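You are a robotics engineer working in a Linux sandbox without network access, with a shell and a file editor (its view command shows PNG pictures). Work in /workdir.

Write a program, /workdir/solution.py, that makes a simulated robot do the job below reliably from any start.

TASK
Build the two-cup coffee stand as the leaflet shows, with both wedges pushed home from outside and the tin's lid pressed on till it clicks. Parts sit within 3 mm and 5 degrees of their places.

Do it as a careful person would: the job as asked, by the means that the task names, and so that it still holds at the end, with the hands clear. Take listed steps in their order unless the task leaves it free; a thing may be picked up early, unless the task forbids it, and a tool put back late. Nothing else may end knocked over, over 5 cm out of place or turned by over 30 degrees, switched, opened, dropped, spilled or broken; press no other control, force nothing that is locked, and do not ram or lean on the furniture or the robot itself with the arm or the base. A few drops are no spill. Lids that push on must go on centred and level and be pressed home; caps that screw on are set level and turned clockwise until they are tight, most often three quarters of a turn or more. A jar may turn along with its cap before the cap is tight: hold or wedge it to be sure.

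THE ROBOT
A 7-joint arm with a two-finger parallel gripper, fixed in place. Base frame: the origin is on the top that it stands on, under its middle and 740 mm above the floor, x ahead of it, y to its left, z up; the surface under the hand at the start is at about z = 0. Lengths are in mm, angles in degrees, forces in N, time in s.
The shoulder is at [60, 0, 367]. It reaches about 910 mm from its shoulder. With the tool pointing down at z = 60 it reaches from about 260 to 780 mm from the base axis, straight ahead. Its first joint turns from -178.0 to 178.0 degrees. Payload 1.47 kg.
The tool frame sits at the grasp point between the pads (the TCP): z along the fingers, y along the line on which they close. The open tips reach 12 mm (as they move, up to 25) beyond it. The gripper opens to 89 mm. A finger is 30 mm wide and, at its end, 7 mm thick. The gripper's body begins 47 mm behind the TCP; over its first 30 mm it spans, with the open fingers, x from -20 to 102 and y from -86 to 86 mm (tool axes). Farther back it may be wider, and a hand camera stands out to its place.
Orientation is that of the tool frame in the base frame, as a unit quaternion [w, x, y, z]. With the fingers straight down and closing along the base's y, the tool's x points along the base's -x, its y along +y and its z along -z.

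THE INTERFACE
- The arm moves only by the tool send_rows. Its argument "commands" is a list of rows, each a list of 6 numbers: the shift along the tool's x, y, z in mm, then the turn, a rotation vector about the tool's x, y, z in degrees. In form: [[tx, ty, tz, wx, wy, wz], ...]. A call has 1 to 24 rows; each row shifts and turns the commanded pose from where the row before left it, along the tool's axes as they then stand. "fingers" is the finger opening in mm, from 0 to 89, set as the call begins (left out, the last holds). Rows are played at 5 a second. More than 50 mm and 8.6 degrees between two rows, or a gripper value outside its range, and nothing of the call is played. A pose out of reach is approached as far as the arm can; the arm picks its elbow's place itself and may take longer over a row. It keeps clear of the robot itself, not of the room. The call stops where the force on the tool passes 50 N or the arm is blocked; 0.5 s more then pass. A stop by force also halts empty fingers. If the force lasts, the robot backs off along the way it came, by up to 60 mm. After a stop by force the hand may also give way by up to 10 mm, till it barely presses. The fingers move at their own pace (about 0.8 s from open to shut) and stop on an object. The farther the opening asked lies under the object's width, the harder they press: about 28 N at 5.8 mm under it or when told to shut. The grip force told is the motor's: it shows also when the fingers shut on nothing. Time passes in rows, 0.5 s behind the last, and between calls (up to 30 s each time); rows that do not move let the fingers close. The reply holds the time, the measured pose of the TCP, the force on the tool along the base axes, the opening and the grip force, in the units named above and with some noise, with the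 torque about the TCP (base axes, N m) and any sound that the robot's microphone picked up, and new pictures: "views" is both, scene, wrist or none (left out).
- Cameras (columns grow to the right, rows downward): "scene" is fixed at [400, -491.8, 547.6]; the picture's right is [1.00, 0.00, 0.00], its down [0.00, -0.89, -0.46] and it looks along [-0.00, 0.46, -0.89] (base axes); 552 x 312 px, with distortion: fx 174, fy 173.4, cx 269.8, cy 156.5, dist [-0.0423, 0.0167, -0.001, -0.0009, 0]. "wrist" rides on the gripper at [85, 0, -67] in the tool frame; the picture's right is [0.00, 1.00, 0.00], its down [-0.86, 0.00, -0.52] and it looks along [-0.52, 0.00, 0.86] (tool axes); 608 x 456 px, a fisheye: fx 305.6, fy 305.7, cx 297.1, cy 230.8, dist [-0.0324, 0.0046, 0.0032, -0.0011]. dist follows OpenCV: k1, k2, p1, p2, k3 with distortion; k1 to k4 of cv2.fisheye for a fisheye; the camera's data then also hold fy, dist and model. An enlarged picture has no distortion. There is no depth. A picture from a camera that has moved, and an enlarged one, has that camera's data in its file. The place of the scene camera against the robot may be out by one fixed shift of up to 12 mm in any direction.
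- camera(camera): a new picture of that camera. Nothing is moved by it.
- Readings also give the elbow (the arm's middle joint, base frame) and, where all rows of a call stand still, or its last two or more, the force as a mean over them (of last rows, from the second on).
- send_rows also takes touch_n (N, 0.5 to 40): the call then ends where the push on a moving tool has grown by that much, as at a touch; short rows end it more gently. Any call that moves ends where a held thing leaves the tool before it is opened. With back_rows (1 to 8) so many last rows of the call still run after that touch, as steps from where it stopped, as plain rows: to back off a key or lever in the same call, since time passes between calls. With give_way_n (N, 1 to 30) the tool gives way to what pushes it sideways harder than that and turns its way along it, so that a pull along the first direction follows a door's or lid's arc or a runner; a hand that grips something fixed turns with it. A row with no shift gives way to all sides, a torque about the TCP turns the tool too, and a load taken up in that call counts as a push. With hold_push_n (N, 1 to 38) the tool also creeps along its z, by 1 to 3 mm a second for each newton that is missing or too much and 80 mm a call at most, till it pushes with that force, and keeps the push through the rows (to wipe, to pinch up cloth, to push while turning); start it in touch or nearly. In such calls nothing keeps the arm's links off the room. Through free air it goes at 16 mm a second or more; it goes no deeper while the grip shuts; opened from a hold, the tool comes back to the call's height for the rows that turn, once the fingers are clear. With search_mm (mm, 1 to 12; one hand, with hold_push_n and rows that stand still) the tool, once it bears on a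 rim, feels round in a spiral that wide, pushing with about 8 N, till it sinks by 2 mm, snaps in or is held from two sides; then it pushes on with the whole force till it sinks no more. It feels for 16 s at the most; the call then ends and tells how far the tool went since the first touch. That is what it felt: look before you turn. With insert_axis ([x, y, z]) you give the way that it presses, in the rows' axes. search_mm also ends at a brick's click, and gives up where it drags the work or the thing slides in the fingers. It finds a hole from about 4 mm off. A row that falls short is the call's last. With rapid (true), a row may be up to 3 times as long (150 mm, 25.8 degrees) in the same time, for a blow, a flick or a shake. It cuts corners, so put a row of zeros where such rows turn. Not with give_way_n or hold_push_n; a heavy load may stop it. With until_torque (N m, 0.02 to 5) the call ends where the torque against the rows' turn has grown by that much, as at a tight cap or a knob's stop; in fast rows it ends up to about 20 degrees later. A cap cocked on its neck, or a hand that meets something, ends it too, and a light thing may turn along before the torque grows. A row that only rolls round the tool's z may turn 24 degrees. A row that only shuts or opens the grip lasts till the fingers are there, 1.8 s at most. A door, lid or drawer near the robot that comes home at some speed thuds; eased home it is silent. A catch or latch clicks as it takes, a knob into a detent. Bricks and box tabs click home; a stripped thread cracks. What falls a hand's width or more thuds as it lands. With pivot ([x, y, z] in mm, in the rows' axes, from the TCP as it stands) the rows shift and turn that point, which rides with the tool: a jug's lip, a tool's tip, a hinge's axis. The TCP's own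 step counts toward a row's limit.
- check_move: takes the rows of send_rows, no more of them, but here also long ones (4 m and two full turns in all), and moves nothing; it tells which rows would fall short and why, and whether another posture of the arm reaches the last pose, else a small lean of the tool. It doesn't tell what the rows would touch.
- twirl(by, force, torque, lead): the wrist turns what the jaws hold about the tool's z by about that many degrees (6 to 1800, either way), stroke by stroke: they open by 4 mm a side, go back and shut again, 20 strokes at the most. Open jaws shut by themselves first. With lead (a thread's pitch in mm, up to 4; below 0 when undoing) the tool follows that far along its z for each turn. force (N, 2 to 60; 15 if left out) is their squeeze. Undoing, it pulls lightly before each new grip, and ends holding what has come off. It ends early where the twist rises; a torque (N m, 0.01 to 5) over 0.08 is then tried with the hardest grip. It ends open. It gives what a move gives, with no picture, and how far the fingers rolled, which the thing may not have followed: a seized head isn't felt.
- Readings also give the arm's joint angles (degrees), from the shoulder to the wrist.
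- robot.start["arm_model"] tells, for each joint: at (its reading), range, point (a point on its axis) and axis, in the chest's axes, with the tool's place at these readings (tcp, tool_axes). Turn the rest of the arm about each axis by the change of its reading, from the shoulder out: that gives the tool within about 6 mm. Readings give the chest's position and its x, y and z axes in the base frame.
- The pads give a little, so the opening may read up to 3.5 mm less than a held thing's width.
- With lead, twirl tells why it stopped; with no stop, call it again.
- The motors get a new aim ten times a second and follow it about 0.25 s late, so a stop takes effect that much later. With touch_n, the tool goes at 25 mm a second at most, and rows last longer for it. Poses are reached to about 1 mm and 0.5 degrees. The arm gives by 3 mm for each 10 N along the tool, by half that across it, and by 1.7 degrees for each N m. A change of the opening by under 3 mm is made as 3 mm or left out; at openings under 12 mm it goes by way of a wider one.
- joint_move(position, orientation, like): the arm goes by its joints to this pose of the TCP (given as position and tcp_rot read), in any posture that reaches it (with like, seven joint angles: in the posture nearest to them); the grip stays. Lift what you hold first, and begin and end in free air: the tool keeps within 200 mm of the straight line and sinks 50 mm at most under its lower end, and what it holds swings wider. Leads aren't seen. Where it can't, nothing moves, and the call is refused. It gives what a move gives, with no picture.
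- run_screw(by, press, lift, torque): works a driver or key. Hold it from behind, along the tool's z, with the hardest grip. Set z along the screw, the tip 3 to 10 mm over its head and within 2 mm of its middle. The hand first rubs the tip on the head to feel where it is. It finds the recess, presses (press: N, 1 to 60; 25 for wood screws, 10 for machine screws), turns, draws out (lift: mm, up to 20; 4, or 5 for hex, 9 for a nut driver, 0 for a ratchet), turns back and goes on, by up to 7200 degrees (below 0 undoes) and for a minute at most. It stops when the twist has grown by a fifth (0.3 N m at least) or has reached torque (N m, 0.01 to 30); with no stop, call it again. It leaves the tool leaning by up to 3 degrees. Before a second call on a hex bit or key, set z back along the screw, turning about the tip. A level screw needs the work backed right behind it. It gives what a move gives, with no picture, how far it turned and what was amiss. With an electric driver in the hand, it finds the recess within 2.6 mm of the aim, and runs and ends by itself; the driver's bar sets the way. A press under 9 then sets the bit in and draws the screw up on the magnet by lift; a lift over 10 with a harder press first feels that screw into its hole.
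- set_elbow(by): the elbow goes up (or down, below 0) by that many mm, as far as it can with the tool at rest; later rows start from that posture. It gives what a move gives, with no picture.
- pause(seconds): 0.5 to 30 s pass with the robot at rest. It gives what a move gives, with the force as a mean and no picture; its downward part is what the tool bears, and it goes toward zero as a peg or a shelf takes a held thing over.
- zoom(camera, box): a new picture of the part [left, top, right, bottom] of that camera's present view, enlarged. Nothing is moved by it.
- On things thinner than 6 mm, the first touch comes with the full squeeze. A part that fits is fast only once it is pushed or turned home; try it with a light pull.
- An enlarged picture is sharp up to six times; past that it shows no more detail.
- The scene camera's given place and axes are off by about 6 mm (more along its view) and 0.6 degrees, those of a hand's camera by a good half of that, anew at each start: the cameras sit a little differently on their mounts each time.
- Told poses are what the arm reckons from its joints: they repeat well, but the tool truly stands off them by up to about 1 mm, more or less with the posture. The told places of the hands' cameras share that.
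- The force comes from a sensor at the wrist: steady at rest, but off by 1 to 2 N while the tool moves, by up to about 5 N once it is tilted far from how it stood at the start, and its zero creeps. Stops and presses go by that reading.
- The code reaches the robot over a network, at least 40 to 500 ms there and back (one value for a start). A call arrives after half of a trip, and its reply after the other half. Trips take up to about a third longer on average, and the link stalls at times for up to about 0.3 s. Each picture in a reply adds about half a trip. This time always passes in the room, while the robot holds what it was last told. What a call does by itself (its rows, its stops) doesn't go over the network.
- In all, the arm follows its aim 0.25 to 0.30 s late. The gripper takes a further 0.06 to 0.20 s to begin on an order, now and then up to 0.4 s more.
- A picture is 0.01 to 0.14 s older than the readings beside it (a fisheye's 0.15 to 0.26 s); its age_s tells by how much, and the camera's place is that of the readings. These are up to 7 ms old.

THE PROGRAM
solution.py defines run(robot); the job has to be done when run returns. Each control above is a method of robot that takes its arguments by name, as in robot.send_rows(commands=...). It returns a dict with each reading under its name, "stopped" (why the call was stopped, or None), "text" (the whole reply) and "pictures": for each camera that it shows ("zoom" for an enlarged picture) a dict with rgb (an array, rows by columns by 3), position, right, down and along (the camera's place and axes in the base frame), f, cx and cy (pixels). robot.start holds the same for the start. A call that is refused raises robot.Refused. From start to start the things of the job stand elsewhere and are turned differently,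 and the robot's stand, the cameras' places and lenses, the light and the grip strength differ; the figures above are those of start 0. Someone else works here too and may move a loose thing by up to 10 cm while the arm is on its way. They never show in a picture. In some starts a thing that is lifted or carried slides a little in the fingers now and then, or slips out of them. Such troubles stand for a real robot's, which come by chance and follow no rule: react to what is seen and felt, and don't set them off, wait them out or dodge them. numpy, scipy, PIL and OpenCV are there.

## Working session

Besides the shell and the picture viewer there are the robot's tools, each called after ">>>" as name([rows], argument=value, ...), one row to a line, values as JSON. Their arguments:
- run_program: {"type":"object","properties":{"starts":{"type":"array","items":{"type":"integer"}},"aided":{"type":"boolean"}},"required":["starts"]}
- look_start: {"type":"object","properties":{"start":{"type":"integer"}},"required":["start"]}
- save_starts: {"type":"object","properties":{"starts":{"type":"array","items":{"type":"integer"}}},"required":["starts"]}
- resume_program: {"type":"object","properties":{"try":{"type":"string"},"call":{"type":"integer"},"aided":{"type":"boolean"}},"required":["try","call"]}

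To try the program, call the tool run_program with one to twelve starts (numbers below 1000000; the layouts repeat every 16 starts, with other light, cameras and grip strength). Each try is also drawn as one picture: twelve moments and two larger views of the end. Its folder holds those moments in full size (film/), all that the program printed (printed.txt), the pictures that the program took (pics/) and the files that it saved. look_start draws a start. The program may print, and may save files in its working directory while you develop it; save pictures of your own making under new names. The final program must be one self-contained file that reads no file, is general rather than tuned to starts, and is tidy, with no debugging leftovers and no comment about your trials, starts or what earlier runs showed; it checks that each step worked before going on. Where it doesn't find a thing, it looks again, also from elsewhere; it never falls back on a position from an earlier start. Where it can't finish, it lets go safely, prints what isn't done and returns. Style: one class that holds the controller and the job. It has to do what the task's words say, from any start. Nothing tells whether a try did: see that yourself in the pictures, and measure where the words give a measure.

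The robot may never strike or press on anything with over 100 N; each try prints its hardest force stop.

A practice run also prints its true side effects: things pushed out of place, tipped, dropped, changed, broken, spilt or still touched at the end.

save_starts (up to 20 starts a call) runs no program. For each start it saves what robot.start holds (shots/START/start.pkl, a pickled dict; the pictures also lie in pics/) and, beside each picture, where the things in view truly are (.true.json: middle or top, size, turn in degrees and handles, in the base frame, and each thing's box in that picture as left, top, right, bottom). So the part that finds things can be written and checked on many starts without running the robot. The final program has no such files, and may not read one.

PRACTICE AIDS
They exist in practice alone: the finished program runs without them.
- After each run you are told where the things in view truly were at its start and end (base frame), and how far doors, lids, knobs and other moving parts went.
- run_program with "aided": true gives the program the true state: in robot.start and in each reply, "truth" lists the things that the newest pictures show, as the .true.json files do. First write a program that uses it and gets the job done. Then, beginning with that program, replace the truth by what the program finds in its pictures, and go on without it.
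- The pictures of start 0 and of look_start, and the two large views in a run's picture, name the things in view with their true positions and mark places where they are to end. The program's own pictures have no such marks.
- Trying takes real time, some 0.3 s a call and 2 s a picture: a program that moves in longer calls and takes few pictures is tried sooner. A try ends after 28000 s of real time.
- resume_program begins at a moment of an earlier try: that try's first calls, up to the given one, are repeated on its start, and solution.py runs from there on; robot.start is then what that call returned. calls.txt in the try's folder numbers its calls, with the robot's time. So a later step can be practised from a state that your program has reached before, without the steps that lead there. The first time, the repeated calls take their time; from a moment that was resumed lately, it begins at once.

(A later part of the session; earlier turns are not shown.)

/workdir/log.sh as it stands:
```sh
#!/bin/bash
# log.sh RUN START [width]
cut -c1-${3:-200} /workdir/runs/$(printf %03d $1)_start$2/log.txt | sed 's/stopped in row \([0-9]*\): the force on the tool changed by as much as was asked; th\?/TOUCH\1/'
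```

```bash
cd /workdir && ./log.sh 35 16 170 | grep -v "^   #" | head -330 | cut -c1-165
```

```text
 cal [-0.93  1.54 -1.71 -0.02 -0.3  -0.36] [ 315.6  -250.34   27.8    -0.13    0.      0.  ] 0.84 from [ 316.36 -257.12   27.8     0.21    0.      0.  ]
 v17 full parts rack ok 0.97 at [375.6  95.5  12.   -0.1   0.   -0. ] d [-1.1  6.9  0.  -0.   0.   0.3]
 v18 full sock rack ok 0.73 at [ 460.2 -586.   110.    -0.2   -0.    -0. ] d [-1.6  0.7  0.  -0.  -0.   0.3]
 v19 board ok 0.91 at [226.5  75.6   0.  -13.2  -0.   -0. ] d [-2.4 -1.4  0.  -0.  -0.  -0.5] TRUE[-0.5 -0.6 -0. ] y0 t0/0
 v20 lid ok 0.89 at [ 133.2 -265.4    0.     1.9    0.     0. ] d [-1.7  0.7  0.   0.   0.  -0. ]
 v21 tin ok 1.00 at [ 189.2 -415.9    0.     1.3    0.     0. ] d [-0.4 -0.8  0.   0.   0.  -0. ]
 v22 cup ok 0.87 at [ 231.5 -535.1    0.   -15.7   -0.    -0. ] d [-0.2 -0.4  0.  -0.  -0.  -1.5] TRUE[-0.4  1.2 -0. ] y-1 t0/0
 v23 cup ok 0.91 at [  98.9 -439.3    0.    -8.9   -0.     0. ] d [-0.5 -0.6  0.   0.  -0.  -1.1] TRUE[ 0.4  0.7 -0. ] y1 t0/0
 v24 dish ok 0.92 at [ 319.7 -595.4    0.    -1.9   -0.    -0. ] d [-3.8 -2.8  0.  -0.  -0.  -0. ] TRUE[0.3 0.4 0.5] y t0/0
 v25 dish ok 0.82 at [ 317.  -497.9    0.    -0.7    0.    -0. ] d [-6.2  0.4  0.  -0.   0.   0.1] TRUE[ 2.  -1.1  0.5] y t0/0
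 v26 collar ok 0.98 at [ 358.8 -718.3    0.     4.    -0.    -0. ] d [ 0.8 -2.4  0.  -0.  -0.   0. ] TRUE[0.2 0.3 0.5] y t0/0
 v27 collar ok 0.93 at [ 174.6 -677.5    0.     1.8   -0.    -0. ] d [-2.5 -1.   0.  -0.  -0.  -0. ] TRUE[-0.6  0.5  0.5] y t0/0
 v28 wedge ok 0.91 at [ 205.9 -262.6   -0.    96.7   -0.    -0. ] d [-0.5  1.2 -0.  -0.  -0.   3.1] TRUE[-0.7 -0.5  0.1] y0 t0/0
 v29 wedge ok 0.89 at [ 162.5 -106.1   -0.   -71.    -0.    -0. ] d [-0.8 -0.7 -0.  -0.  -0.  -4.8] TRUE[ 0.2 -1.3  0.1] y0 t0/0
  thing parts rack [415.6  95.3  11.   -0.1]
  thing rail [375.6  95.5  36.   -0.1]
  thing scoop [448.4 -16.7  62.3  -0.1]
  thing crest [445.5  55.3  42.   -0.1]
  thing upright [440.7 130.3 116.   -0.1]
  thing upright [440.9 195.3 116.   -0.1]
  thing sock rack [ 460.2 -586.    55.    -0.2]
  thing sock [ 433.6 -628.9  117.5   -0.2]
  thing sock [ 433.8 -542.9  117.5   -0.2]
  thing board [226.5  75.6   7.  -13.2]
  thing lid [ 133.2 -265.4   14.     1.9]
  thing tin [ 189.2 -415.9   31.     1.3]
  thing cup [ 221.4 -532.2   29.   -15.7]
  thing cup [  88.6 -437.7   29.    -8.9]
  thing dish [ 319.7 -595.4    7.5   -1.9]
  thing dish [ 317.  -497.9    7.5   -0.7]
  thing collar [ 358.8 -718.3   10.5    4. ]
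  thing collar [ 174.6 -677.5   10.5    1.8]
  thing wedge [ 204.7 -252.5   11.9   96.7]
  thing wedge [ 165.8 -115.7   11.9  -71. ]
== 0 dish: call 75 t 114.3 cpu 34
 grip dish #26 lean 0 yaw 29 spin 60 room 9.2
 v30 dish ok 0.77 at [ 318.9 -499.1    0.    -0.7    0.    -0. ] d [ 1.9 -1.2  0.  -0.   0.  -0.1] TRUE[0.1 0.1 0.5] y t0/0
 v31 dish ok 0.52 at [ 318.8 -499.2    0.    -0.7    0.    -0. ] d [-0.1 -0.1  0.  -0.  -0.  -0. ] TRUE[0.2 0.2 0.5] y t0/0
 v32 held dish 0.83 0.83 at [ 297.9 -170.9   73.1   59.8   -0.3    0.1] d [ 0.2 -0.6 -0.  -0.   0.   0.3] TRUE[ 0.1  1.  -0.6] y t0/0
 v33 base ok 0.82 at [ 315.  -250.2   27.8   -0.2   -0.     0. ] d [-0.6  0.1  0.   0.  -0.  -0. ]
  before press [-0.33 -0.14 -0.07 -0.08  0.01 -0.02]
  after press [-0.38 -0.18 -0.07 -0.08  0.15 -0.11]
 v34 dish ok 0.97 at [ 296.8 -170.6   25.    59.9   -0.2    0.1] d [-0.5  0.1  0.5  0.1 -0.2  0. ] TRUE[ 0.2  0.6 -0.5] y t0/0
  SEATED dish [-0.5  0.1  0.5  0.1 -0.2  0. ] nominal [-0.37 -0.38  0.5 ] []
== 1 dish: call 104 t 153.2 cpu 36
 grip dish #91 lean 0 yaw 103 spin 0 room 12.0
 v35 dish ok 0.71 at [ 320.2 -595.7    0.    -2.     0.    -0. ] d [ 0.5 -0.3  0.  -0.   0.  -0.1] TRUE[-0.2  0.7  0.5] y t0/0
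 v36 dish ok 0.52 at [ 320.  -595.6    0.    -2.     0.    -0. ] d [-0.2  0.1  0.   0.  -0.  -0. ] TRUE[0.  0.6 0.5] y t0/0
 v37 held dish 0.81 0.81 at [ 296.7 -260.8   73.5   -0.4   -0.     0.3] d [ 0.2 -0.5  0.  -0.   0.   0.2] TRUE[ 0.3 -0.2 -0. ] y t0/0
 v38 base ok 0.82 at [ 315.1 -251.2   27.8   -0.1   -0.     0. ] d [ 0.1 -1.   0.   0.  -0.   0. ]
  before press [ 0.22 -0.2  -0.12 -0.19 -0.01  0.31]
  after press [ 0.42 -0.3  -0.12 -0.19 -0.01  0.31]
 v39 dish ok 0.97 at [ 297.8 -262.1   25.2   -0.1    0.1    0.4] d [ 0.8 -1.   0.7  0.4  0.1  0. ] TRUE[-0.8  1.2 -0.7] y t0/0
  SEATED dish [ 0.8 -1.   0.7  0.4  0.1  0. ] nominal [ 0.76 -0.98  0.7 ] []
== 2 clear: call 134 t 194.1 cpu 37
 grip wedge #0 lean 0 yaw -83 spin None room 11.3
 v40 wedge ok 0.98 at [ 206.2 -262.5   -0.    96.9   -0.     0. ] d [ 0.1 -0.3 -0.   0.   0.   0.2] TRUE[-1.  -0.6  0.1] y0 t0/0
 v41 wedge ok 0.93 at [ 205.8 -262.5    0.    96.9    0.     0. ] d [ 0.1  0.4  0.   0.   0.  -0. ] TRUE[-0.6 -0.6  0.1] y0 t0/0
 spot [ 116.   -569.38    0.     66.88    0.      0.  ] 0.3
 v42 held wedge 0.80 0.81 at [ 116.3 -570.3   84.5   66.5    1.4   -0. ] d [-0.1 -0.1 -0.4  0.   0.2  1.5] TRUE[-0.5 -0.3 -0.1] y-1 t0/1
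 grip wedge #492 lean 38 yaw 109 spin None room 3.8
 v43 wedge ok 0.92 at [ 163.1 -109.2   -0.   -71.1   -0.    -0. ] d [ 3.2 -0.4 -0.  -0.  -0.  -0.1] TRUE[-0.4  1.9  0.1] y0 t0/0
 v44 wedge ok 0.96 at [ 162.6 -108.8    0.   -71.1   -0.     0. ] d [-0.6 -0.3  0.   0.  -0.  -0.1] TRUE[0.1 1.4 0.1] y0 t0/0
 spot [ 313.29 -487.68    0.     48.86    0.      0.  ] 0.4
 v45 held wedge 1.00 1.00 at [ 347.7 -448.3   67.1   48.8    0.1    0. ] d [-0.  -0.1 -0.2 -0.   0.1  0.1] TRUE[-1.4 -0.4  0. ] y0 t0/0
== 3 cup: call 181 t 270.5 cpu 40
 v46 dish ok 0.98 at [ 297.5 -170.3   25.    60.1   -0.2    0.1] d [ 0.5 -0.5 -0.   0.   0.   0.2] TRUE[-0.5  0.4 -0.5] y t0/0
 grip cup #0 lean 0 yaw -9 spin 0 room 25.0
 v47 cup ok 0.76 at [ 100.3 -438.6    0.    -7.7   -0.     0. ] d [ 1.2  0.9  0.   0.  -0.   1.2] TRUE[-0.9  0.2 -0. ] y0 t0/0
 v48 cup ok 0.76 at [ 100.6 -438.6    0.    -8.1    0.     0. ] d [ 0.3  0.1 -0.   0.   0.  -0.3] TRUE[-1.2  0.1 -0. ] y0 t0/0
 v49 held cup 0.73 0.77 at [ 297.1 -171.3   85.1   -0.    -1.5    0.2] d [ 0.5 -0.2 -0.   0.   0.   1.5] TRUE[-0.9  0.4  0.2] y0 t0/2
 v50 dish ok 0.95 at [ 296.2 -169.8   25.    59.9   -0.2    0.1] d [ 0.3  0.9 -0.   0.   0.   0. ] TRUE[ 0.8 -0.1 -0.5] y t0/0
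  before press [ 0.12  0.1   2.09  0.19 -0.02  0.1 ]
  after press [ 0.42  0.1   0.38  0.08 -0.13  0.1 ]
 v51 cup ok 0.86 at [ 296.2 -170.8   29.2   -0.7   -0.3   -0.4] d [-0.6 -0.3  1.1 -0.4 -0.3 -0.6] TRUE[ 0.4  0.4 -1.2] y1 t0/1
  SEATED cup [-0.6 -0.3  1.1 -0.4 -0.3 -0.6] nominal [-1.11  0.35  1.6 ] []
== 4 cup: call 214 t 315.9 cpu 42
 v52 dish ok 0.97 at [ 297.2 -261.2   25.2   -0.     0.1    0.4] d [-0.6  0.9 -0.  -0.   0.   0.1] TRUE[-0.3  0.3 -0.7] y t0/0
 grip cup #0 lean 0 yaw -16 spin 0 room 25.0
 v53 cup ok 0.77 at [ 231.9 -534.2    0.   -16.1   -0.     0. ] d [ 0.2  1.   0.   0.  -0.  -0.4] TRUE[-0.9  0.3 -0. ] y-1 t0/0
 v54 cup ok 0.82 at [ 231.8 -534.     0.   -16.2   -0.     0. ] d [-0.2  0.1  0.   0.   0.  -0.1] TRUE[-0.7  0.1 -0. ] y-1 t0/0
 v55 held cup 0.68 0.76 at [ 298.5 -260.9   85.2   -0.3   -1.5    0.1] d [ 0.2 -0.5 -0.1  0.   0.1  1.4] TRUE[-0.3 -0.1  0. ] y-1 t0/1
 v56 dish ok 0.95 at [ 297.1 -261.4   25.2   -0.1    0.1    0.4] d [-0.8  0.7 -0.  -0.   0.   0. ] TRUE[-0.1  0.4 -0.7] y t0/0
  before press [-0.02 -0.33  2.06 -0.13  0.13  0.08]
  after press [ 0.28 -0.33  0.76 -0.02  0.02  0.2 ]
 v57 cup ok 0.86 at [ 297.  -261.1   29.4   -0.9   -0.1    0.4] d [-0.1  0.2  1.1  0.4 -0.1 -0.8] TRUE[-0.5  0.2 -1.4] y0 t0/0
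  SEATED cup [-0.1  0.2  1.1  0.4 -0.1 -0.8] nominal [-0.11  0.02  1.81] []
== 5 tin: call 247 t 363.3 cpu 44
 grip tin #52 lean 0 yaw 61 spin 30 room 16.6
 v58 tin ok 0.93 at [ 188.5 -415.1    0.     1.2   -0.     0. ] d [-0.6  0.8  0.   0.  -0.  -0.1]
 v59 tin ok 0.65 at [ 188.3 -414.3    0.     1.1   -0.     0. ] d [-0.2  0.8  0.   0.   0.  -0. ]
 v60 held tin 0.88 0.88 at [ 290.  -377.5   73.    29.6   -0.2    0.3] d [ 0.3 -0.4 -0.  -0.   0.   0.2]
 v61 base ok 0.97 at [ 315.4 -251.    27.8   -0.1   -0.     0. ] d [ 0.3  0.2 -0.  -0.   0.   0. ]
  before press [ 0.17 -0.34  0.51  0.19  0.12 -0.01]
  after press [ 0.17 -0.34  0.51  0.19  0.12 -0.01]
 v62 tin ok 0.97 at [ 290.7 -377.5   20.7   29.9    0.3    0.5] d [-0.6 -0.4  0.9  0.5  0.3  0.1]
  SEATED tin [-0.6 -0.4  0.9  0.5  0.3  0.1] nominal [-0.31 -0.59  0.95] []
== 6 scoop: call 277 t 403.7 cpu 45
 grip scoop #0 lean 0 yaw 90 spin 0 room 24.7
 v63 scoop ok 0.79 at [445.3 -17.    5.   -0.7  -0.   -0. ] d [-0.  -0.3  0.  -0.  -0.  -0.5] TRUE[-0.4  0.1 -0.3] y1 t0/0
 v64 scoop ok 0.81 at [445.1 -17.1   5.   -0.8  -0.   -0. ] d [-0.2 -0.1  0.  -0.  -0.  -0.1] TRUE[-0.2  0.2 -0.3] y1 t0/0
 v65 held scoop 0.72 0.87 at [ 355.5 -377.6   75.1   -0.4   -0.2    1.5] d [ 1.9 -2.1  0.4  0.2  0.   1.3] TRUE[-0.3  2.1 -2.4] y0 t0/1
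 v66 base ok 0.87 at [ 315.3 -250.8   27.8   -0.1   -0.     0. ] d [-0.   0.2  0.   0.   0.   0. ]
  before press [ 0.23 -0.47  1.13 -0.2  -0.19  0.  ]
  after press [ 0.18 -0.53  1.13 -0.2  -0.11  0.08]
 v67 scoop ok 0.90 at [ 355.8 -380.6   10.4   -1.9   -0.5   -1.2] d [ 0.8 -3.7  0.6 -1.2 -0.5 -1.8] TRUE[-1.5  2.5 -1.7] y2 t0/1
  SEATED scoop [ 0.8 -3.7  0.6 -1.2 -0.5 -1.8] nominal [ 0.79 -3.74  0.59] []
 grip scoop #0 lean 0 yaw 88 spin 0 room 15.9
 v68 scoop ok 0.89 at [ 355.5 -380.7   10.4   -3.    -0.5   -1.2] d [-0.3 -0.1  0.  -0.   0.  -1.1] TRUE[-1.2  2.6 -1.7] y3 t0/1
 v69 scoop ok 0.94 at [ 355.4 -381.    10.4   -3.1   -0.5   -1.2] d [-0.  -0.3 -0.  -0.   0.  -0.1] TRUE[-1.1  3.  -1.7] y3 t0/1
 v70 held scoop 0.75 0.90 at [ 355.1 -372.6   73.4   -0.2    0.     2.7] d [-0.5 -0.2  0.2  0.   0.   2.8] TRUE[-0.2  1.3 -1.7] y0 t2/3
 v71 base ok 0.88 at [ 315.3 -250.4   27.8   -0.2   -0.     0. ] d [-0.1  0.4  0.   0.   0.  -0. ]
  before press [ 0.1  -0.27  0.85  0.13  0.06  0.17]
  after press [ 0.4  -0.67  0.85  0.13  0.06  0.17]
 v72 scoop ok 0.90 at [ 355.6 -378.1    9.9   -0.3   -0.4   -0.4] d [ 0.6 -1.6  0.1 -0.4 -0.4 -0.1] TRUE[-0.2  0.7 -1.2] y0 t0/1
  SEATED scoop [ 0.6 -1.6  0.1 -0.4 -0.4 -0.1] nominal [ 0.63 -1.62  0.09] []
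== 7 lid: call 334 t 481.8 cpu 46
 v73 tin ok 1.00 at [ 291.  -377.3   20.7   29.9    0.3    0.5] d [ 0.4  0.1  0.  -0.   0.   0. ]
 grip lid #39 lean 0 yaw 47 spin 120 room 25.0
 v74 lid ok 0.90 at [ 132.8 -265.6    0.     1.9   -0.     0. ] d [-0.4 -0.2  0.   0.  -0.  -0. ]
 v75 lid ok 0.71 at [ 132.7 -265.3    0.     1.9   -0.     0. ] d [-0.1  0.3  0.  -0.   0.  -0. ]
 v76 held lid 0.97 0.97 at [ 291.6 -376.5  127.5  119.6   -0.1    0.1] d [ 0.5 -0.1 -0.1  0.   0.   0. ]
 v77 tin ok 0.89 at [ 291.3 -377.6   20.7   29.9    0.3    0.5] d [ 0.4 -0.4  0.   0.  -0.  -0. ]
  before press [ 0.    0.15  0.9  -0.19 -0.25  0.07]
  after press [-0.62 -0.37 -1.3  -0.07 -0.09  0.05]
 v78 lid ok 0.85 at [ 292.3 -377.6   76.7  119.9   -0.1   -0. ] d [-0.  -0.5 -0.  -0.  -0.1  0. ]
  SEATED lid [-0.  -0.5 -0.  -0.  -0.1  0. ] nominal [ 1.31 -1.3   0.91] ['snap']
== 8 upright: call 365 t 522.8 cpu 47
 grip upright #0 lean 0 yaw 180 spin 0 room 24.5
 v79 upright ok 0.88 at [440.5 129.6  22.5   0.4   0.    0. ] d [-0.2 -0.7 -0.   0.   0.   0.6] TRUE[-0.5  0.4  0. ] y0 t0/0
 v80 upright ok 0.87 at [440.2 129.9  22.5   0.3   0.    0. ] d [-0.3  0.4  0.   0.  -0.  -0.1] TRUE[-0.2  0.1 -0. ] y0 t0/0
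 v81 held upright 0.71 0.72 at [ 224.6 -319.3   88.    -0.2   -0.6    0.2] d [-1.8  1.6 -0.   0.2  0.  -0.6] TRUE[1.4 0.6 0.5] y0 t0/1
 v82 base ok 0.95 at [ 315.8 -250.7   27.8   -0.1   -0.     0. ] d [ 0.6 -0.3  0.   0.   0.   0.1]
  before press [ 0.03 -0.44 -1.32 -0.14 -0.1  -0.18]
  after press [ 0.13 -1.15 -2.52 -0.14 -0.1  -0.07]
 v83 upright ok 0.89 at [ 335.  -314.7   27.1   -0.1    1.     0.1] d [-2.7  1.  -0.7  0.1  1.  -0. ] TRUE[ 0.5 -0.  -0.6] y0 t0/1
  SEATED upright [-2.7  1.  -0.7  0.1  1.  -0. ] nominal [-2.75  0.96 -0.67] []
== 9 upright: call 400 t 575.6 cpu 49
 grip upright #0 lean 0 yaw 180 spin 0 room 25.0
 v84 upright ok 0.88 at [440.8 194.5  22.5   0.3   0.    0. ] d [-0.1 -0.8 -0.   0.   0.   0.4] TRUE[-0.8  0.5  0. ] y0 t0/0
 v85 upright ok 0.86 at [440.3 194.9  22.5   0.4   0.    0. ] d [-0.5  0.3  0.   0.  -0.   0.1] TRUE[-0.3  0.1 -0. ] y0 t0/0
 v86 held upright 0.88 0.88 at [ 184.8 -239.7   89.2   -0.2    0.1    0.1] d [-0.1  0.1 -0.1  0.1  0.1  0.1] TRUE[ 0.  -0.1 -0.7] y0 t0/0
 v87 base ok 0.99 at [ 315.6 -250.5   27.8   -0.1   -0.     0. ] d [-0.2  0.2  0.  -0.   0.  -0. ]
  before press [ 0.46  0.24 -1.21 -0.04  0.07 -0.03]
  after press [ 0.57 -0.16 -1.12 -0.04  0.18 -0.03]
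 v88 upright ok 0.92 at [ 337.9 -114.9   27.5   -0.2    0.1    0.1] d [ 0.1  0.6 -0.3  0.1  0.1 -0.1] TRUE[-1.1 -0.1 -1. ] y0 t0/0
  SEATED upright [ 0.1  0.6 -0.3  0.1  0.1 -0.1] nominal [ 0.07  0.65 -0.33] []
== 10 rail: call 434 t 627.1 cpu 50
 grip rail #0 lean 0 yaw -90 spin 0 room 11.7
 v89 rail ok 0.96 at [375.5  95.9  12.   -0.1   0.   -0. ] d [-0.1  0.5  0.  -0.  -0.   0. ] TRUE[-0.5 -0.9 -0. ] y0 t0/0
 v90 rail ok 0.98 at [375.6  95.9  12.   -0.1   0.   -0. ] d [ 0.1 -0.  -0.  -0.   0.  -0. ] TRUE[-0.6 -0.9 -0. ] y0 t0/0
 v91 held rail 0.98 0.98 at [ 353.7 -216.   234.5   -0.4   -0.    -0. ] d [-0.1  0.  -0.   0.   0.2  0. ] TRUE[-0.7 -1.  -0.5] y0 t0/0
  before press [ 0.08  0.75 -1.1  -0.25  0.   -0.01]
  after press [ 0.58  0.15 -1.   -0.25  0.   -0.01]
 v92 rail ok 0.91 at [ 353.8 -211.9  141.6   -0.1    0.    -0.4] d [ 0.1  3.7  0.3 -0.4  0.   0. ] TRUE[ 0.2 -3.3 -1.6] y0 t0/0
  SEATED rail [ 0.1  3.7  0.3 -0.4  0.   0. ] nominal [0.09 3.66 0.25] []
== 11 board: call 462 t 669.8 cpu 51
 grip board #2 lean 25 yaw 167 spin None room 25.0
 v93 board ok 0.95 at [227.3  74.9  -0.  -13.3  -0.    0. ] d [ 1.  -0.6 -0.   0.  -0.  -0. ] TRUE[-1.3  0.1  0. ] y0 t0/0
 v94 board ok 0.86 at [227.3  74.6   0.  -13.4  -0.    0. ] d [ 0.1 -0.3  0.   0.   0.  -0.1] TRUE[-1.3  0.4 -0. ] y0 t0/0
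 spot [280.   100.     0.    -3.35   0.     0.  ] 0.2
 grip board #0 lean 0 yaw 177 spin 0 room 25.0
 v95 board ok 0.80 at [283.3  99.3   0.   -3.2   0.    0. ] d [ 3.1 -0.5  0.   0.   0.   0.1] TRUE[-1.3  0.7 -0. ] y0 t0/0
 v96 board ok 0.67 at [283.1  99.2   0.   -3.2   0.   -0. ] d [-0.1 -0.1  0.  -0.   0.   0. ] TRUE[-1.1  0.8 -0. ] y0 t0/0
 v97 held board 0.85 0.90 at [ 314.2 -215.8  277.1   -0.2   -0.     0.1] d [ 0.8 -0.6 -0.   0.  -0.1  0. ] TRUE[-1.2 -0.1 -1.1] y0 t0/0
  before press [ 0.27  0.1  -0.52 -0.05  0.    0.01]
  after press [ 0.17 -0.75 -0.52 -0.05  0.   -0.1 ]
 v98 board ok 0.86 at [ 313.3 -215.5  188.4   -0.2    0.1    0.1] d [ 0.1 -0.1 -0.9  0.1  0.1 -0.1] TRUE[-1.3  0.5 -0.4] y0 t0/0
  SEATED board [ 0.1 -0.1 -0.9  0.1  0.1 -0.1] nominal [ 0.13 -0.08 -0.85] []
== 12 wedge: call 508 t 741.9 cpu 54
 grip wedge #0 lean 0 yaw -131 spin 0 room 12.4
 v99 wedge ok 0.96 at [ 313.1 -489.3    0.    48.6    0.    -0. ] d [-0.9 -0.1  0.  -0.   0.  -0.3] TRUE[-0.8  0.7  0.1] y0 t0/0
 v100 wedge ok 0.92 at [ 313.2 -489.     0.    48.6    0.    -0. ] d [ 0.3  0.1  0.  -0.   0.   0. ] TRUE[-0.9  0.4  0.1] y0 t0/0
 v101 held wedge 0.80 0.83 at [328.8 -60.5 253.7 -90.    1.4   0.2] d [ 0.2 -0.4 -0.1  0.  -0.   1.5] TRUE[-0.7  1.   0.7] y0 t0/1
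 v102 upright ok 0.64 at [ 338.5 -115.6   27.5   -0.2    0.1    0.1] d [ 0.6 -0.7  0.  -0.   0.   0. ] TRUE[-1.7  0.7 -1. ] y0 t0/0
 v103 wedge ok 0.97 at [329.1 -77.1 204.2 -90.7  -0.5   0. ] d [-8.7 -1.2 -0.2  0.1 -0.4 -0.7] TRUE[ 0.   2.2 -1.2] y0 t4/1
  SEATED wedge [-29.6  -0.9   1.1   0.2  -0.6  -0.4] nominal [-29.35   0.29   0.88] []
 v104 wedge ok 0.99 at [ 328.9 -106.5  203.1  -89.9    0.6   -0.4] d [-0.2 -0.9  0.1 -0.3  0.5  0.3] TRUE[-0.   0.8  0.1] y0 t1/1
  SEATED wedge [-0.2 -0.9  0.1 -0.3  0.5  0.3] nominal [ 0.    0.18 -0.19] []
== 13 wedge: call 557 t 821.0 cpu 55
 grip wedge #0 lean 0 yaw -113 spin 0 room 25.0
 v105 wedge ok 0.98 at [ 115.9 -570.5   -0.    66.7    0.     0. ] d [ 0.1 -0.2 -0.   0.   0.  -0.2] TRUE[-1.   0.2  0.1] y0 t0/0
 v106 wedge ok 0.92 at [ 115.6 -570.3    0.    66.7    0.     0. ] d [0.1 0.4 0.  0.  0.  0. ] TRUE[-0.6 -0.   0.1] y0 t0/0
 v107 held wedge 0.85 0.85 at [ 329.  -370.   253.3   90.1    0.1   -0. ] d [ 0.1  0.  -0.2  0.   0.1  0. ] TRUE[ 0.  -0.2 -0.2] y0 t0/0
 v108 upright ok 0.99 at [ 334.3 -314.4   27.1   -0.1    1.     0.1] d [-0.7  0.4 -0.  -0.   0.   0. ] TRUE[ 1.2 -0.4 -0.6] y0 t0/1
 v109 wedge ok 0.97 at [ 328.8 -353.5  204.2   90.3   -0.4    0.4] d [-8.8 -0.6 -0.4 -0.3 -0.6  0.2] TRUE[-0.9 -1.6 -1.2] y0 t3/1
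  SEATED wedge [-29.8  -0.8   1.6  -0.6  -0.2   0.5] nominal [-29.07  -0.52   0.93] []
 v110 wedge ok 1.00 at [ 328.5 -324.4  202.4   89.6   -0.6   -0. ] d [-0.6 -0.4 -0.3 -1.  -0.5 -0.2] TRUE[-0.6  0.3  0.6] y0 t0/1
  SEATED wedge [-0.6 -0.4 -0.3 -1.  -0.5 -0.2] nominal [ 0.1  -0.13 -0.88] []
== 14 crest: call 604 t 893.6 cpu 57
 grip crest #0 lean 0 yaw 90 spin 0 room 16.1
 v111 crest ok 0.90 at [445.6  54.8  24.5   0.1   0.   -0. ] d [ 0.  -0.5 -0.  -0.  -0.   0.2] TRUE[-0.6  0.2 -0. ] y0 t0/0
 v112 crest ok 0.97 at [445.   54.8  24.5   0.2  -0.   -0. ] d [-0.6 -0.   0.   0.  -0.   0.1] TRUE[ 0.   0.2 -0. ] y0 t0/0
 v113 held crest 0.76 0.94 at [ 351.4 -216.1  262.    -0.5   -0.1    0. ] d [ 1.2 -1.7 -0.2 -0.   0.2 -0. ] TRUE[-0.3  1.1 -1.5] y0 t0/0
 v114 board ok 0.95 at [ 312.1 -215.5  188.4   -0.2    0.1    0.1] d [-1.2  0.  -0.   0.  -0.  -0. ] TRUE[-0.1  0.5 -0.4] y0 t0/0
  before press [-0.1  -0.58  1.78  0.15 -0.01 -0.12]
  after press [ 0.31 -0.68  1.78  0.15 -0.18 -0.12]
 v115 crest ok 1.00 at [ 350.9 -214.8  203.     0.2    0.     0.3] d [ 0.3  0.9  0.5  0.2 -0.   0.4] TRUE[ 0.1 -0.1 -0.5] y0 t0/0
  SEATED crest [ 0.3  0.9  0.5  0.2 -0.   0.4] nominal [-0.77  0.73 -0.34] []
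== 15 collar: call 633 t 934.5 cpu 58
 grip collar #78 lean 0 yaw 47 spin 60 room 25.0
 v116 collar ok 0.79 at [ 174.2 -677.4    0.     1.8   -0.    -0. ] d [-0.4  0.   0.   0.  -0.  -0.1] TRUE[-0.2  0.4  0.5] y t0/0
 v117 collar ok 0.69 at [ 173.9 -677.1    0.     1.8    0.    -0. ] d [-0.3  0.3  0.  -0.   0.  -0. ] TRUE[0.1 0.1 0.5] y t0/0
 v118 held collar 0.80 0.93 at [ 297.7 -170.3  249.2   59.7   -0.5    0.6] d [ 0.6 -0.9 -0.2 -0.   0.   0.9] TRUE[ 0.3  0.4 -0.7] y t0/1
 v119 board ok 1.00 at [ 312.8 -215.6  188.4   -0.2    0.1    0.1] d [ 0.7 -0.1  0.  -0.   0.   0. ] TRUE[-0.8  0.6 -0.4] y0 t0/0
  before press [-0.2   0.27  5.29 -0.12  0.08 -0.09]
  after press [-0.19 -0.08  5.09 -0.12 -0.26 -0.14]
 v120 collar ok 1.00 at [ 297.2 -170.9  191.    59.8   -0.3    0.2] d [-0.4 -0.   0.5  0.1 -0.3 -0. ] TRUE[-0.2  1.  -0.5] y t0/0
  SEATED collar [-0.4 -0.   0.5  0.1 -0.3 -0. ] nominal [-0.52 -0.51 -0.28] []
== 16 collar: call 662 t 976.9 cpu 59
 grip collar #265 lean -30 yaw 154 spin None room 16.7
 v121 collar ok 1.00 at [ 359.2 -718.2    0.     4.    -0.    -0. ] d [ 0.4  0.1  0.  -0.  -0.  -0. ] TRUE[-0.2  0.2  0.5] y t0/0
 v122 collar ok 0.56 at [ 359.5 -718.     0.     3.9   -0.    -0. ] d [ 0.3  0.2  0.   0.   0.  -0. ] TRUE[-0.5 -0.   0.5] y t0/0
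 spot [ 300.   -560.      0.      3.95    0.      0.  ] 2.8
 v123 held collar 0.88 0.88 at [ 261.8 -541.2   74.3    3.9    0.2    0.2] d [ 0.4 -0.6 -0.1 -0.  -0.   0.1] TRUE[ 0.2  0.2 -0.8] y t0/0
 grip collar #104 lean 0 yaw 64 spin 60 room 18.4
 v124 collar ok 0.69 at [ 300.3 -560.6    0.     3.8    0.    -0. ] d [ 0.1 -0.3  0.  -0.   0.  -0.1] TRUE[-0.3  0.6  0.5] y t0/0
 v125 collar ok 0.67 at [ 300.1 -560.2    0.     3.8    0.    -0. ] d [-0.1  0.4  0.  -0.   0.  -0. ] TRUE[-0.1  0.2  0.5] y t0/0
 v126 held collar 0.97 0.97 at [ 297.3 -260.6  249.3   59.7   -0.1    0.2] d [ 0.5 -0.7 -0.1  0.   0.   0.2] TRUE[-0.3  0.6 -0.8] y t0/0
 v127 board ok 1.00 at [ 312.8 -215.9  188.4   -0.2    0.1    0.1] d [-0.  -0.3  0.  -0.   0.   0. ] TRUE[-0.8  1.  -0.4] y0 t0/0
  before press [-0.09 -0.32  5.42 -0.18 -0.16  0.02]
  after press [-0.13 -0.46  5.43 -0.02 -0.16  0.02]
 v128 collar ok 1.00 at [ 297.4 -261.4  191.2   59.8   -0.3    0.4] d [-0.3 -0.5  0.8  0.3 -0.2 -0. ] TRUE[-0.5  0.5 -0.7] y t0/1
  SEATED collar [-0.3 -0.5  0.8  0.3 -0.2 -0. ] nominal [-0.14 -1.03 -0.08] []
== 17 sock: call 715 t 1060.5 cpu 65
 v129 collar ok 1.00 at [ 297.8 -170.2  191.    59.8   -0.3    0.2] d [ 0.9 -0.2 -0.  -0.  -0.  -0. ] TRUE[-0.8  0.3 -0.5] y t0/0
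 grip sock #0 lean 0 yaw 180 spin 0 room 11.0
 v130 sock ok 0.85 at [ 460.9 -543.   110.    -0.2   -0.     0. ] d [ 0.6  0.   0.   0.  -0.  -0.1] TRUE[ -1.4   0.8 -45.5] y0 t0/0
 v131 sock ok 0.76 at [ 461.1 -542.6  110.    -0.2   -0.     0. ] d [ 0.2  0.4  0.   0.  -0.   0. ] TRUE[ -1.6   0.5 -45.5] y0 t0/0
   REFUSED joint_move it found no way there; nothing moved [ 237. -170.  365.] [-44. -48.   0. 149.  -0.  79. -43.]
   REFUSED joint_move it found no way there; nothing moved [ 237. -170.  365.] [-44. -48.   0. 149.  -0.  79. -43.]
 v132 held sock 0.71 0.78 at [ 297.9 -171.1  349.5   -0.4    1.     0.1] d [ 0.1 -1.3 -0.2  0.   0.2  1. ] TRUE[ -1.6  -0.  -46.5] y0 t0/1
 v133 collar MISS 0.00 at [ 297.2 -170.9  191.    59.8   -0.3    0.2] d [-0.  0. -0. -0. -0. -0.] TRUE[-0.2  1.  -0.5] y t0/0
  before press [ 0.01  0.12 -0.44 -0.27  0.19 -0.22]
  after press [-0.03 -0.13 -1.39 -0.16 -0.04 -0.11]
 v134 sock ok 0.95 at [ 297.9 -170.9  212.    -0.5   -0.     0.1] d [ 0.4 -0.1 -0.   0.1 -0.  -0.4] TRUE[ -1.4  -0.3 -46.5] y0 t0/0
  SEATED sock [ 0.4 -0.1 -0.   0.1 -0.  -0.4] nominal [ 0.15 -0.45 -0.31] []
== 18 sock: call 752 t 1115.0 cpu 66
 v135 collar ok 0.98 at [ 297.5 -261.3  191.2   59.7   -0.3    0.4] d [ 0.2  0.  -0.  -0.  -0.  -0.1] TRUE[-0.5  0.4 -1.7] y t0/1
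 grip sock #1 lean -12 yaw 180 spin 0 room 6.9
 v136 sock ok 0.83 at [ 460.5 -629.1  110.    -0.2   -0.    -0. ] d [ 0.4 -0.2  0.  -0.  -0.  -0.1] TRUE[ -1.    1.  -45.5] y0 t0/0
 v137 sock ok 0.78 at [ 460.7 -628.8  110.    -0.2   -0.    -0. ] d [ 0.2  0.3  0.   0.  -0.   0. ] TRUE[ -1.2   0.7 -45.5] y0 t0/0
 v138 held sock 0.85 0.85 at [ 297.7 -260.4  349.7   -0.3   -0.3    0.2] d [ 0.2 -0.4 -0.1 -0.   0.1 -0.1] TRUE[ -1.1   0.3 -46. ] y0 t0/0
 v139 collar MISS 0.00 at [ 297.4 -261.4  191.2   59.8   -0.3    0.4] d [0. 0. 0. 0. 0. 0.] TRUE[-0.5  0.5 -1.7] y t0/1
  before press [ 0.21 -0.15  0.53 -0.33 -0.48  0.03]
  after press [ 0.24 -0.53 -1.15 -0.22 -1.05  0.02]
 v140 sock ok 0.92 at [ 298.2 -260.9  211.6   -0.2    0.2    0.1] d [ 0.6  0.1 -0.6  0.1  0.2 -0.1] TRUE[ -0.7  -0.2 -46.2] y0 t0/0
  SEATED sock [ 0.6  0.1 -0.6  0.1  0.2 -0.1] nominal [ 0.59 -0.45 -0.68] []
== 19 review: call 785 t 1165.2 cpu 67
 v141 scoop ok 0.76 at [ 355.5 -378.1    9.9   -0.2   -0.4   -0.4] d [-0.1 -0.   0.   0.  -0.   0.1] TRUE[-0.2  1.8 -1.2] y0 t0/1
 v142 crest ok 0.99 at [ 350.2 -213.7  203.     0.4    0.     0.3] d [-0.7  1.1 -0.  -0.   0.   0.2] TRUE[ 0.8 -1.2 -0.5] y0 t0/0
 v143 sock ok 0.97 at [ 297.6 -261.2  211.6   -0.2    0.2    0.1] d [-0.6 -0.3 -0.  -0.   0.   0. ] TRUE[ -0.1   0.1 -46.2] y0 t0/0
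 v144 sock ok 0.98 at [ 297.4 -171.2  212.    -0.5   -0.     0.1] d [-0.5 -0.3  0.  -0.  -0.  -0. ] TRUE[ -0.9   0.  -46.5] y0 t0/0
 v145 lid ok 0.94 at [ 291.7 -379.    76.7  119.9   -0.1   -0. ] d [-0.9  1.2  0.   0.  -0.   0. ]
 v146 cup MISS 0.00 at [ 297.  -261.1   29.4   -0.9   -0.1    0.4] d [ 0.  0.  0.  0. -0. -0.] TRUE[-0.5  0.2 -1.4] y0 t0/0
FIND AGAIN cup [ 296.97 -261.11   29.41   -0.93   -0.09    0.44] near [ 286.47 -261.17   58.4 ]
 make_out v[147, 148] cup at [ 286. -261.   58.] ways [1] -> False 0.50 [ 297.  -261.1   29.4   -0.9   -0.1    0.4]  TRUE[-0.5  0.2 -1.4] y0 t0/0 cpu 0
 make_out v[149, 150] cup at [ 287. -260.   57.] ways [1] -> False 0.50 [ 297.  -261.1   29.4   -0.9   -0.1    0.4]  TRUE[-0.5  0.2 -1.4] y0 t0/0 cpu 0
 make_out v[152, 153] cup at [534.  24.  22.] ways [96, 96, 96, 96, 96, 96, 96, 96, 96, 96, 96, 96, 96, 96, 96, 96] -> False 0.50 [ 297.  -261.1   29.4   -0.9   -0.1
 make_out v[160, 161] cup at [531.  16.  22.] ways [96, 96, 96, 96, 96, 96, 96, 96, 96, 96, 96, 96, 96, 96, 96, 96] -> False 0.50 [ 297.  -261.1   29.4   -0.9   -0.1
 make_out v[166, 167] cup at [ 287. -285.   50.] ways [96, 96, 96, 96, 96, 96, 96, 96, 96, 96, 96, 96, 96, 96, 96, 96] -> False 0.50 [ 297.  -261.1   29.4   -0.9   -
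 make_out v[168, 169] cup at [ 260. -239.   50.] ways [96, 96, 96, 96, 96, 96, 96, 96, 96, 96, 96, 96, 96, 96, 96, 96] -> False 0.50 [ 297.  -261.1   29.4   -0.9   -
 make_out v[170, 171] cup at [ 244. -200.   22.] ways [96, 96, 96, 96, 96, 96, 96, 96, 96, 96, 96, 96, 96, 96, 96, 96] -> False 0.50 [ 297.  -261.1   29.4   -0.9   -
   REFUSED joint_move it found no way there; nothing moved [ 272. -132.  310.] [-32. -46.  -0. 157.  -0.  69.  53.]
   REFUSED joint_move it found no way there; nothing moved [ 272. -132.  310.] [-32. -46.  -0. 157.  -0.  69.  53.]
 make_out v[176, 177] cup at [536.  19.  22.] ways [96, 96, 96, 96, 96, 96, 96, 96, 96, 96, 96, 96, 96, 96, 96, 96] -> False 0.50 [ 297.  -261.1   29.4   -0.9   -0.1
Traceback (most recent call last):
  File "solution.py", line 1780, in run
    try: d.build()
         ~~~~~~~^^
  File "solution.py", line 1768, in build
    elif kind == "review": self.review()
                           ~~~~~~~~~~~^^
  File "solution.py", line 1577, in review
    self.verify(part)
    ~~~~~~~~~~~^^^^^^
  File "solution.py", line 1554, in verify
    self.find_again(part, apply(was, part.shape.middle))
    ~~~~~~~~~~~~~~~^^^^^^^^^^^^^^^^^^^^^^^^^^^^^^^^^^^^^
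  File "solution.py", line 1716, in find_again
    print("FIND AGAIN", part.kind, six(part.T), "near", near); super().find_again(part, near, stood); print("FOUND", six(part.T))
                                                               ~~~~~~~~~~~~~~~~~~^^^^^^^^^^^^^^^^^^^
  File "solution.py", line 1132, in find_again
    raise RuntimeError(f"the {part.kind} is nowhere to be seen")
RuntimeError: the cup is nowhere to be seen
```

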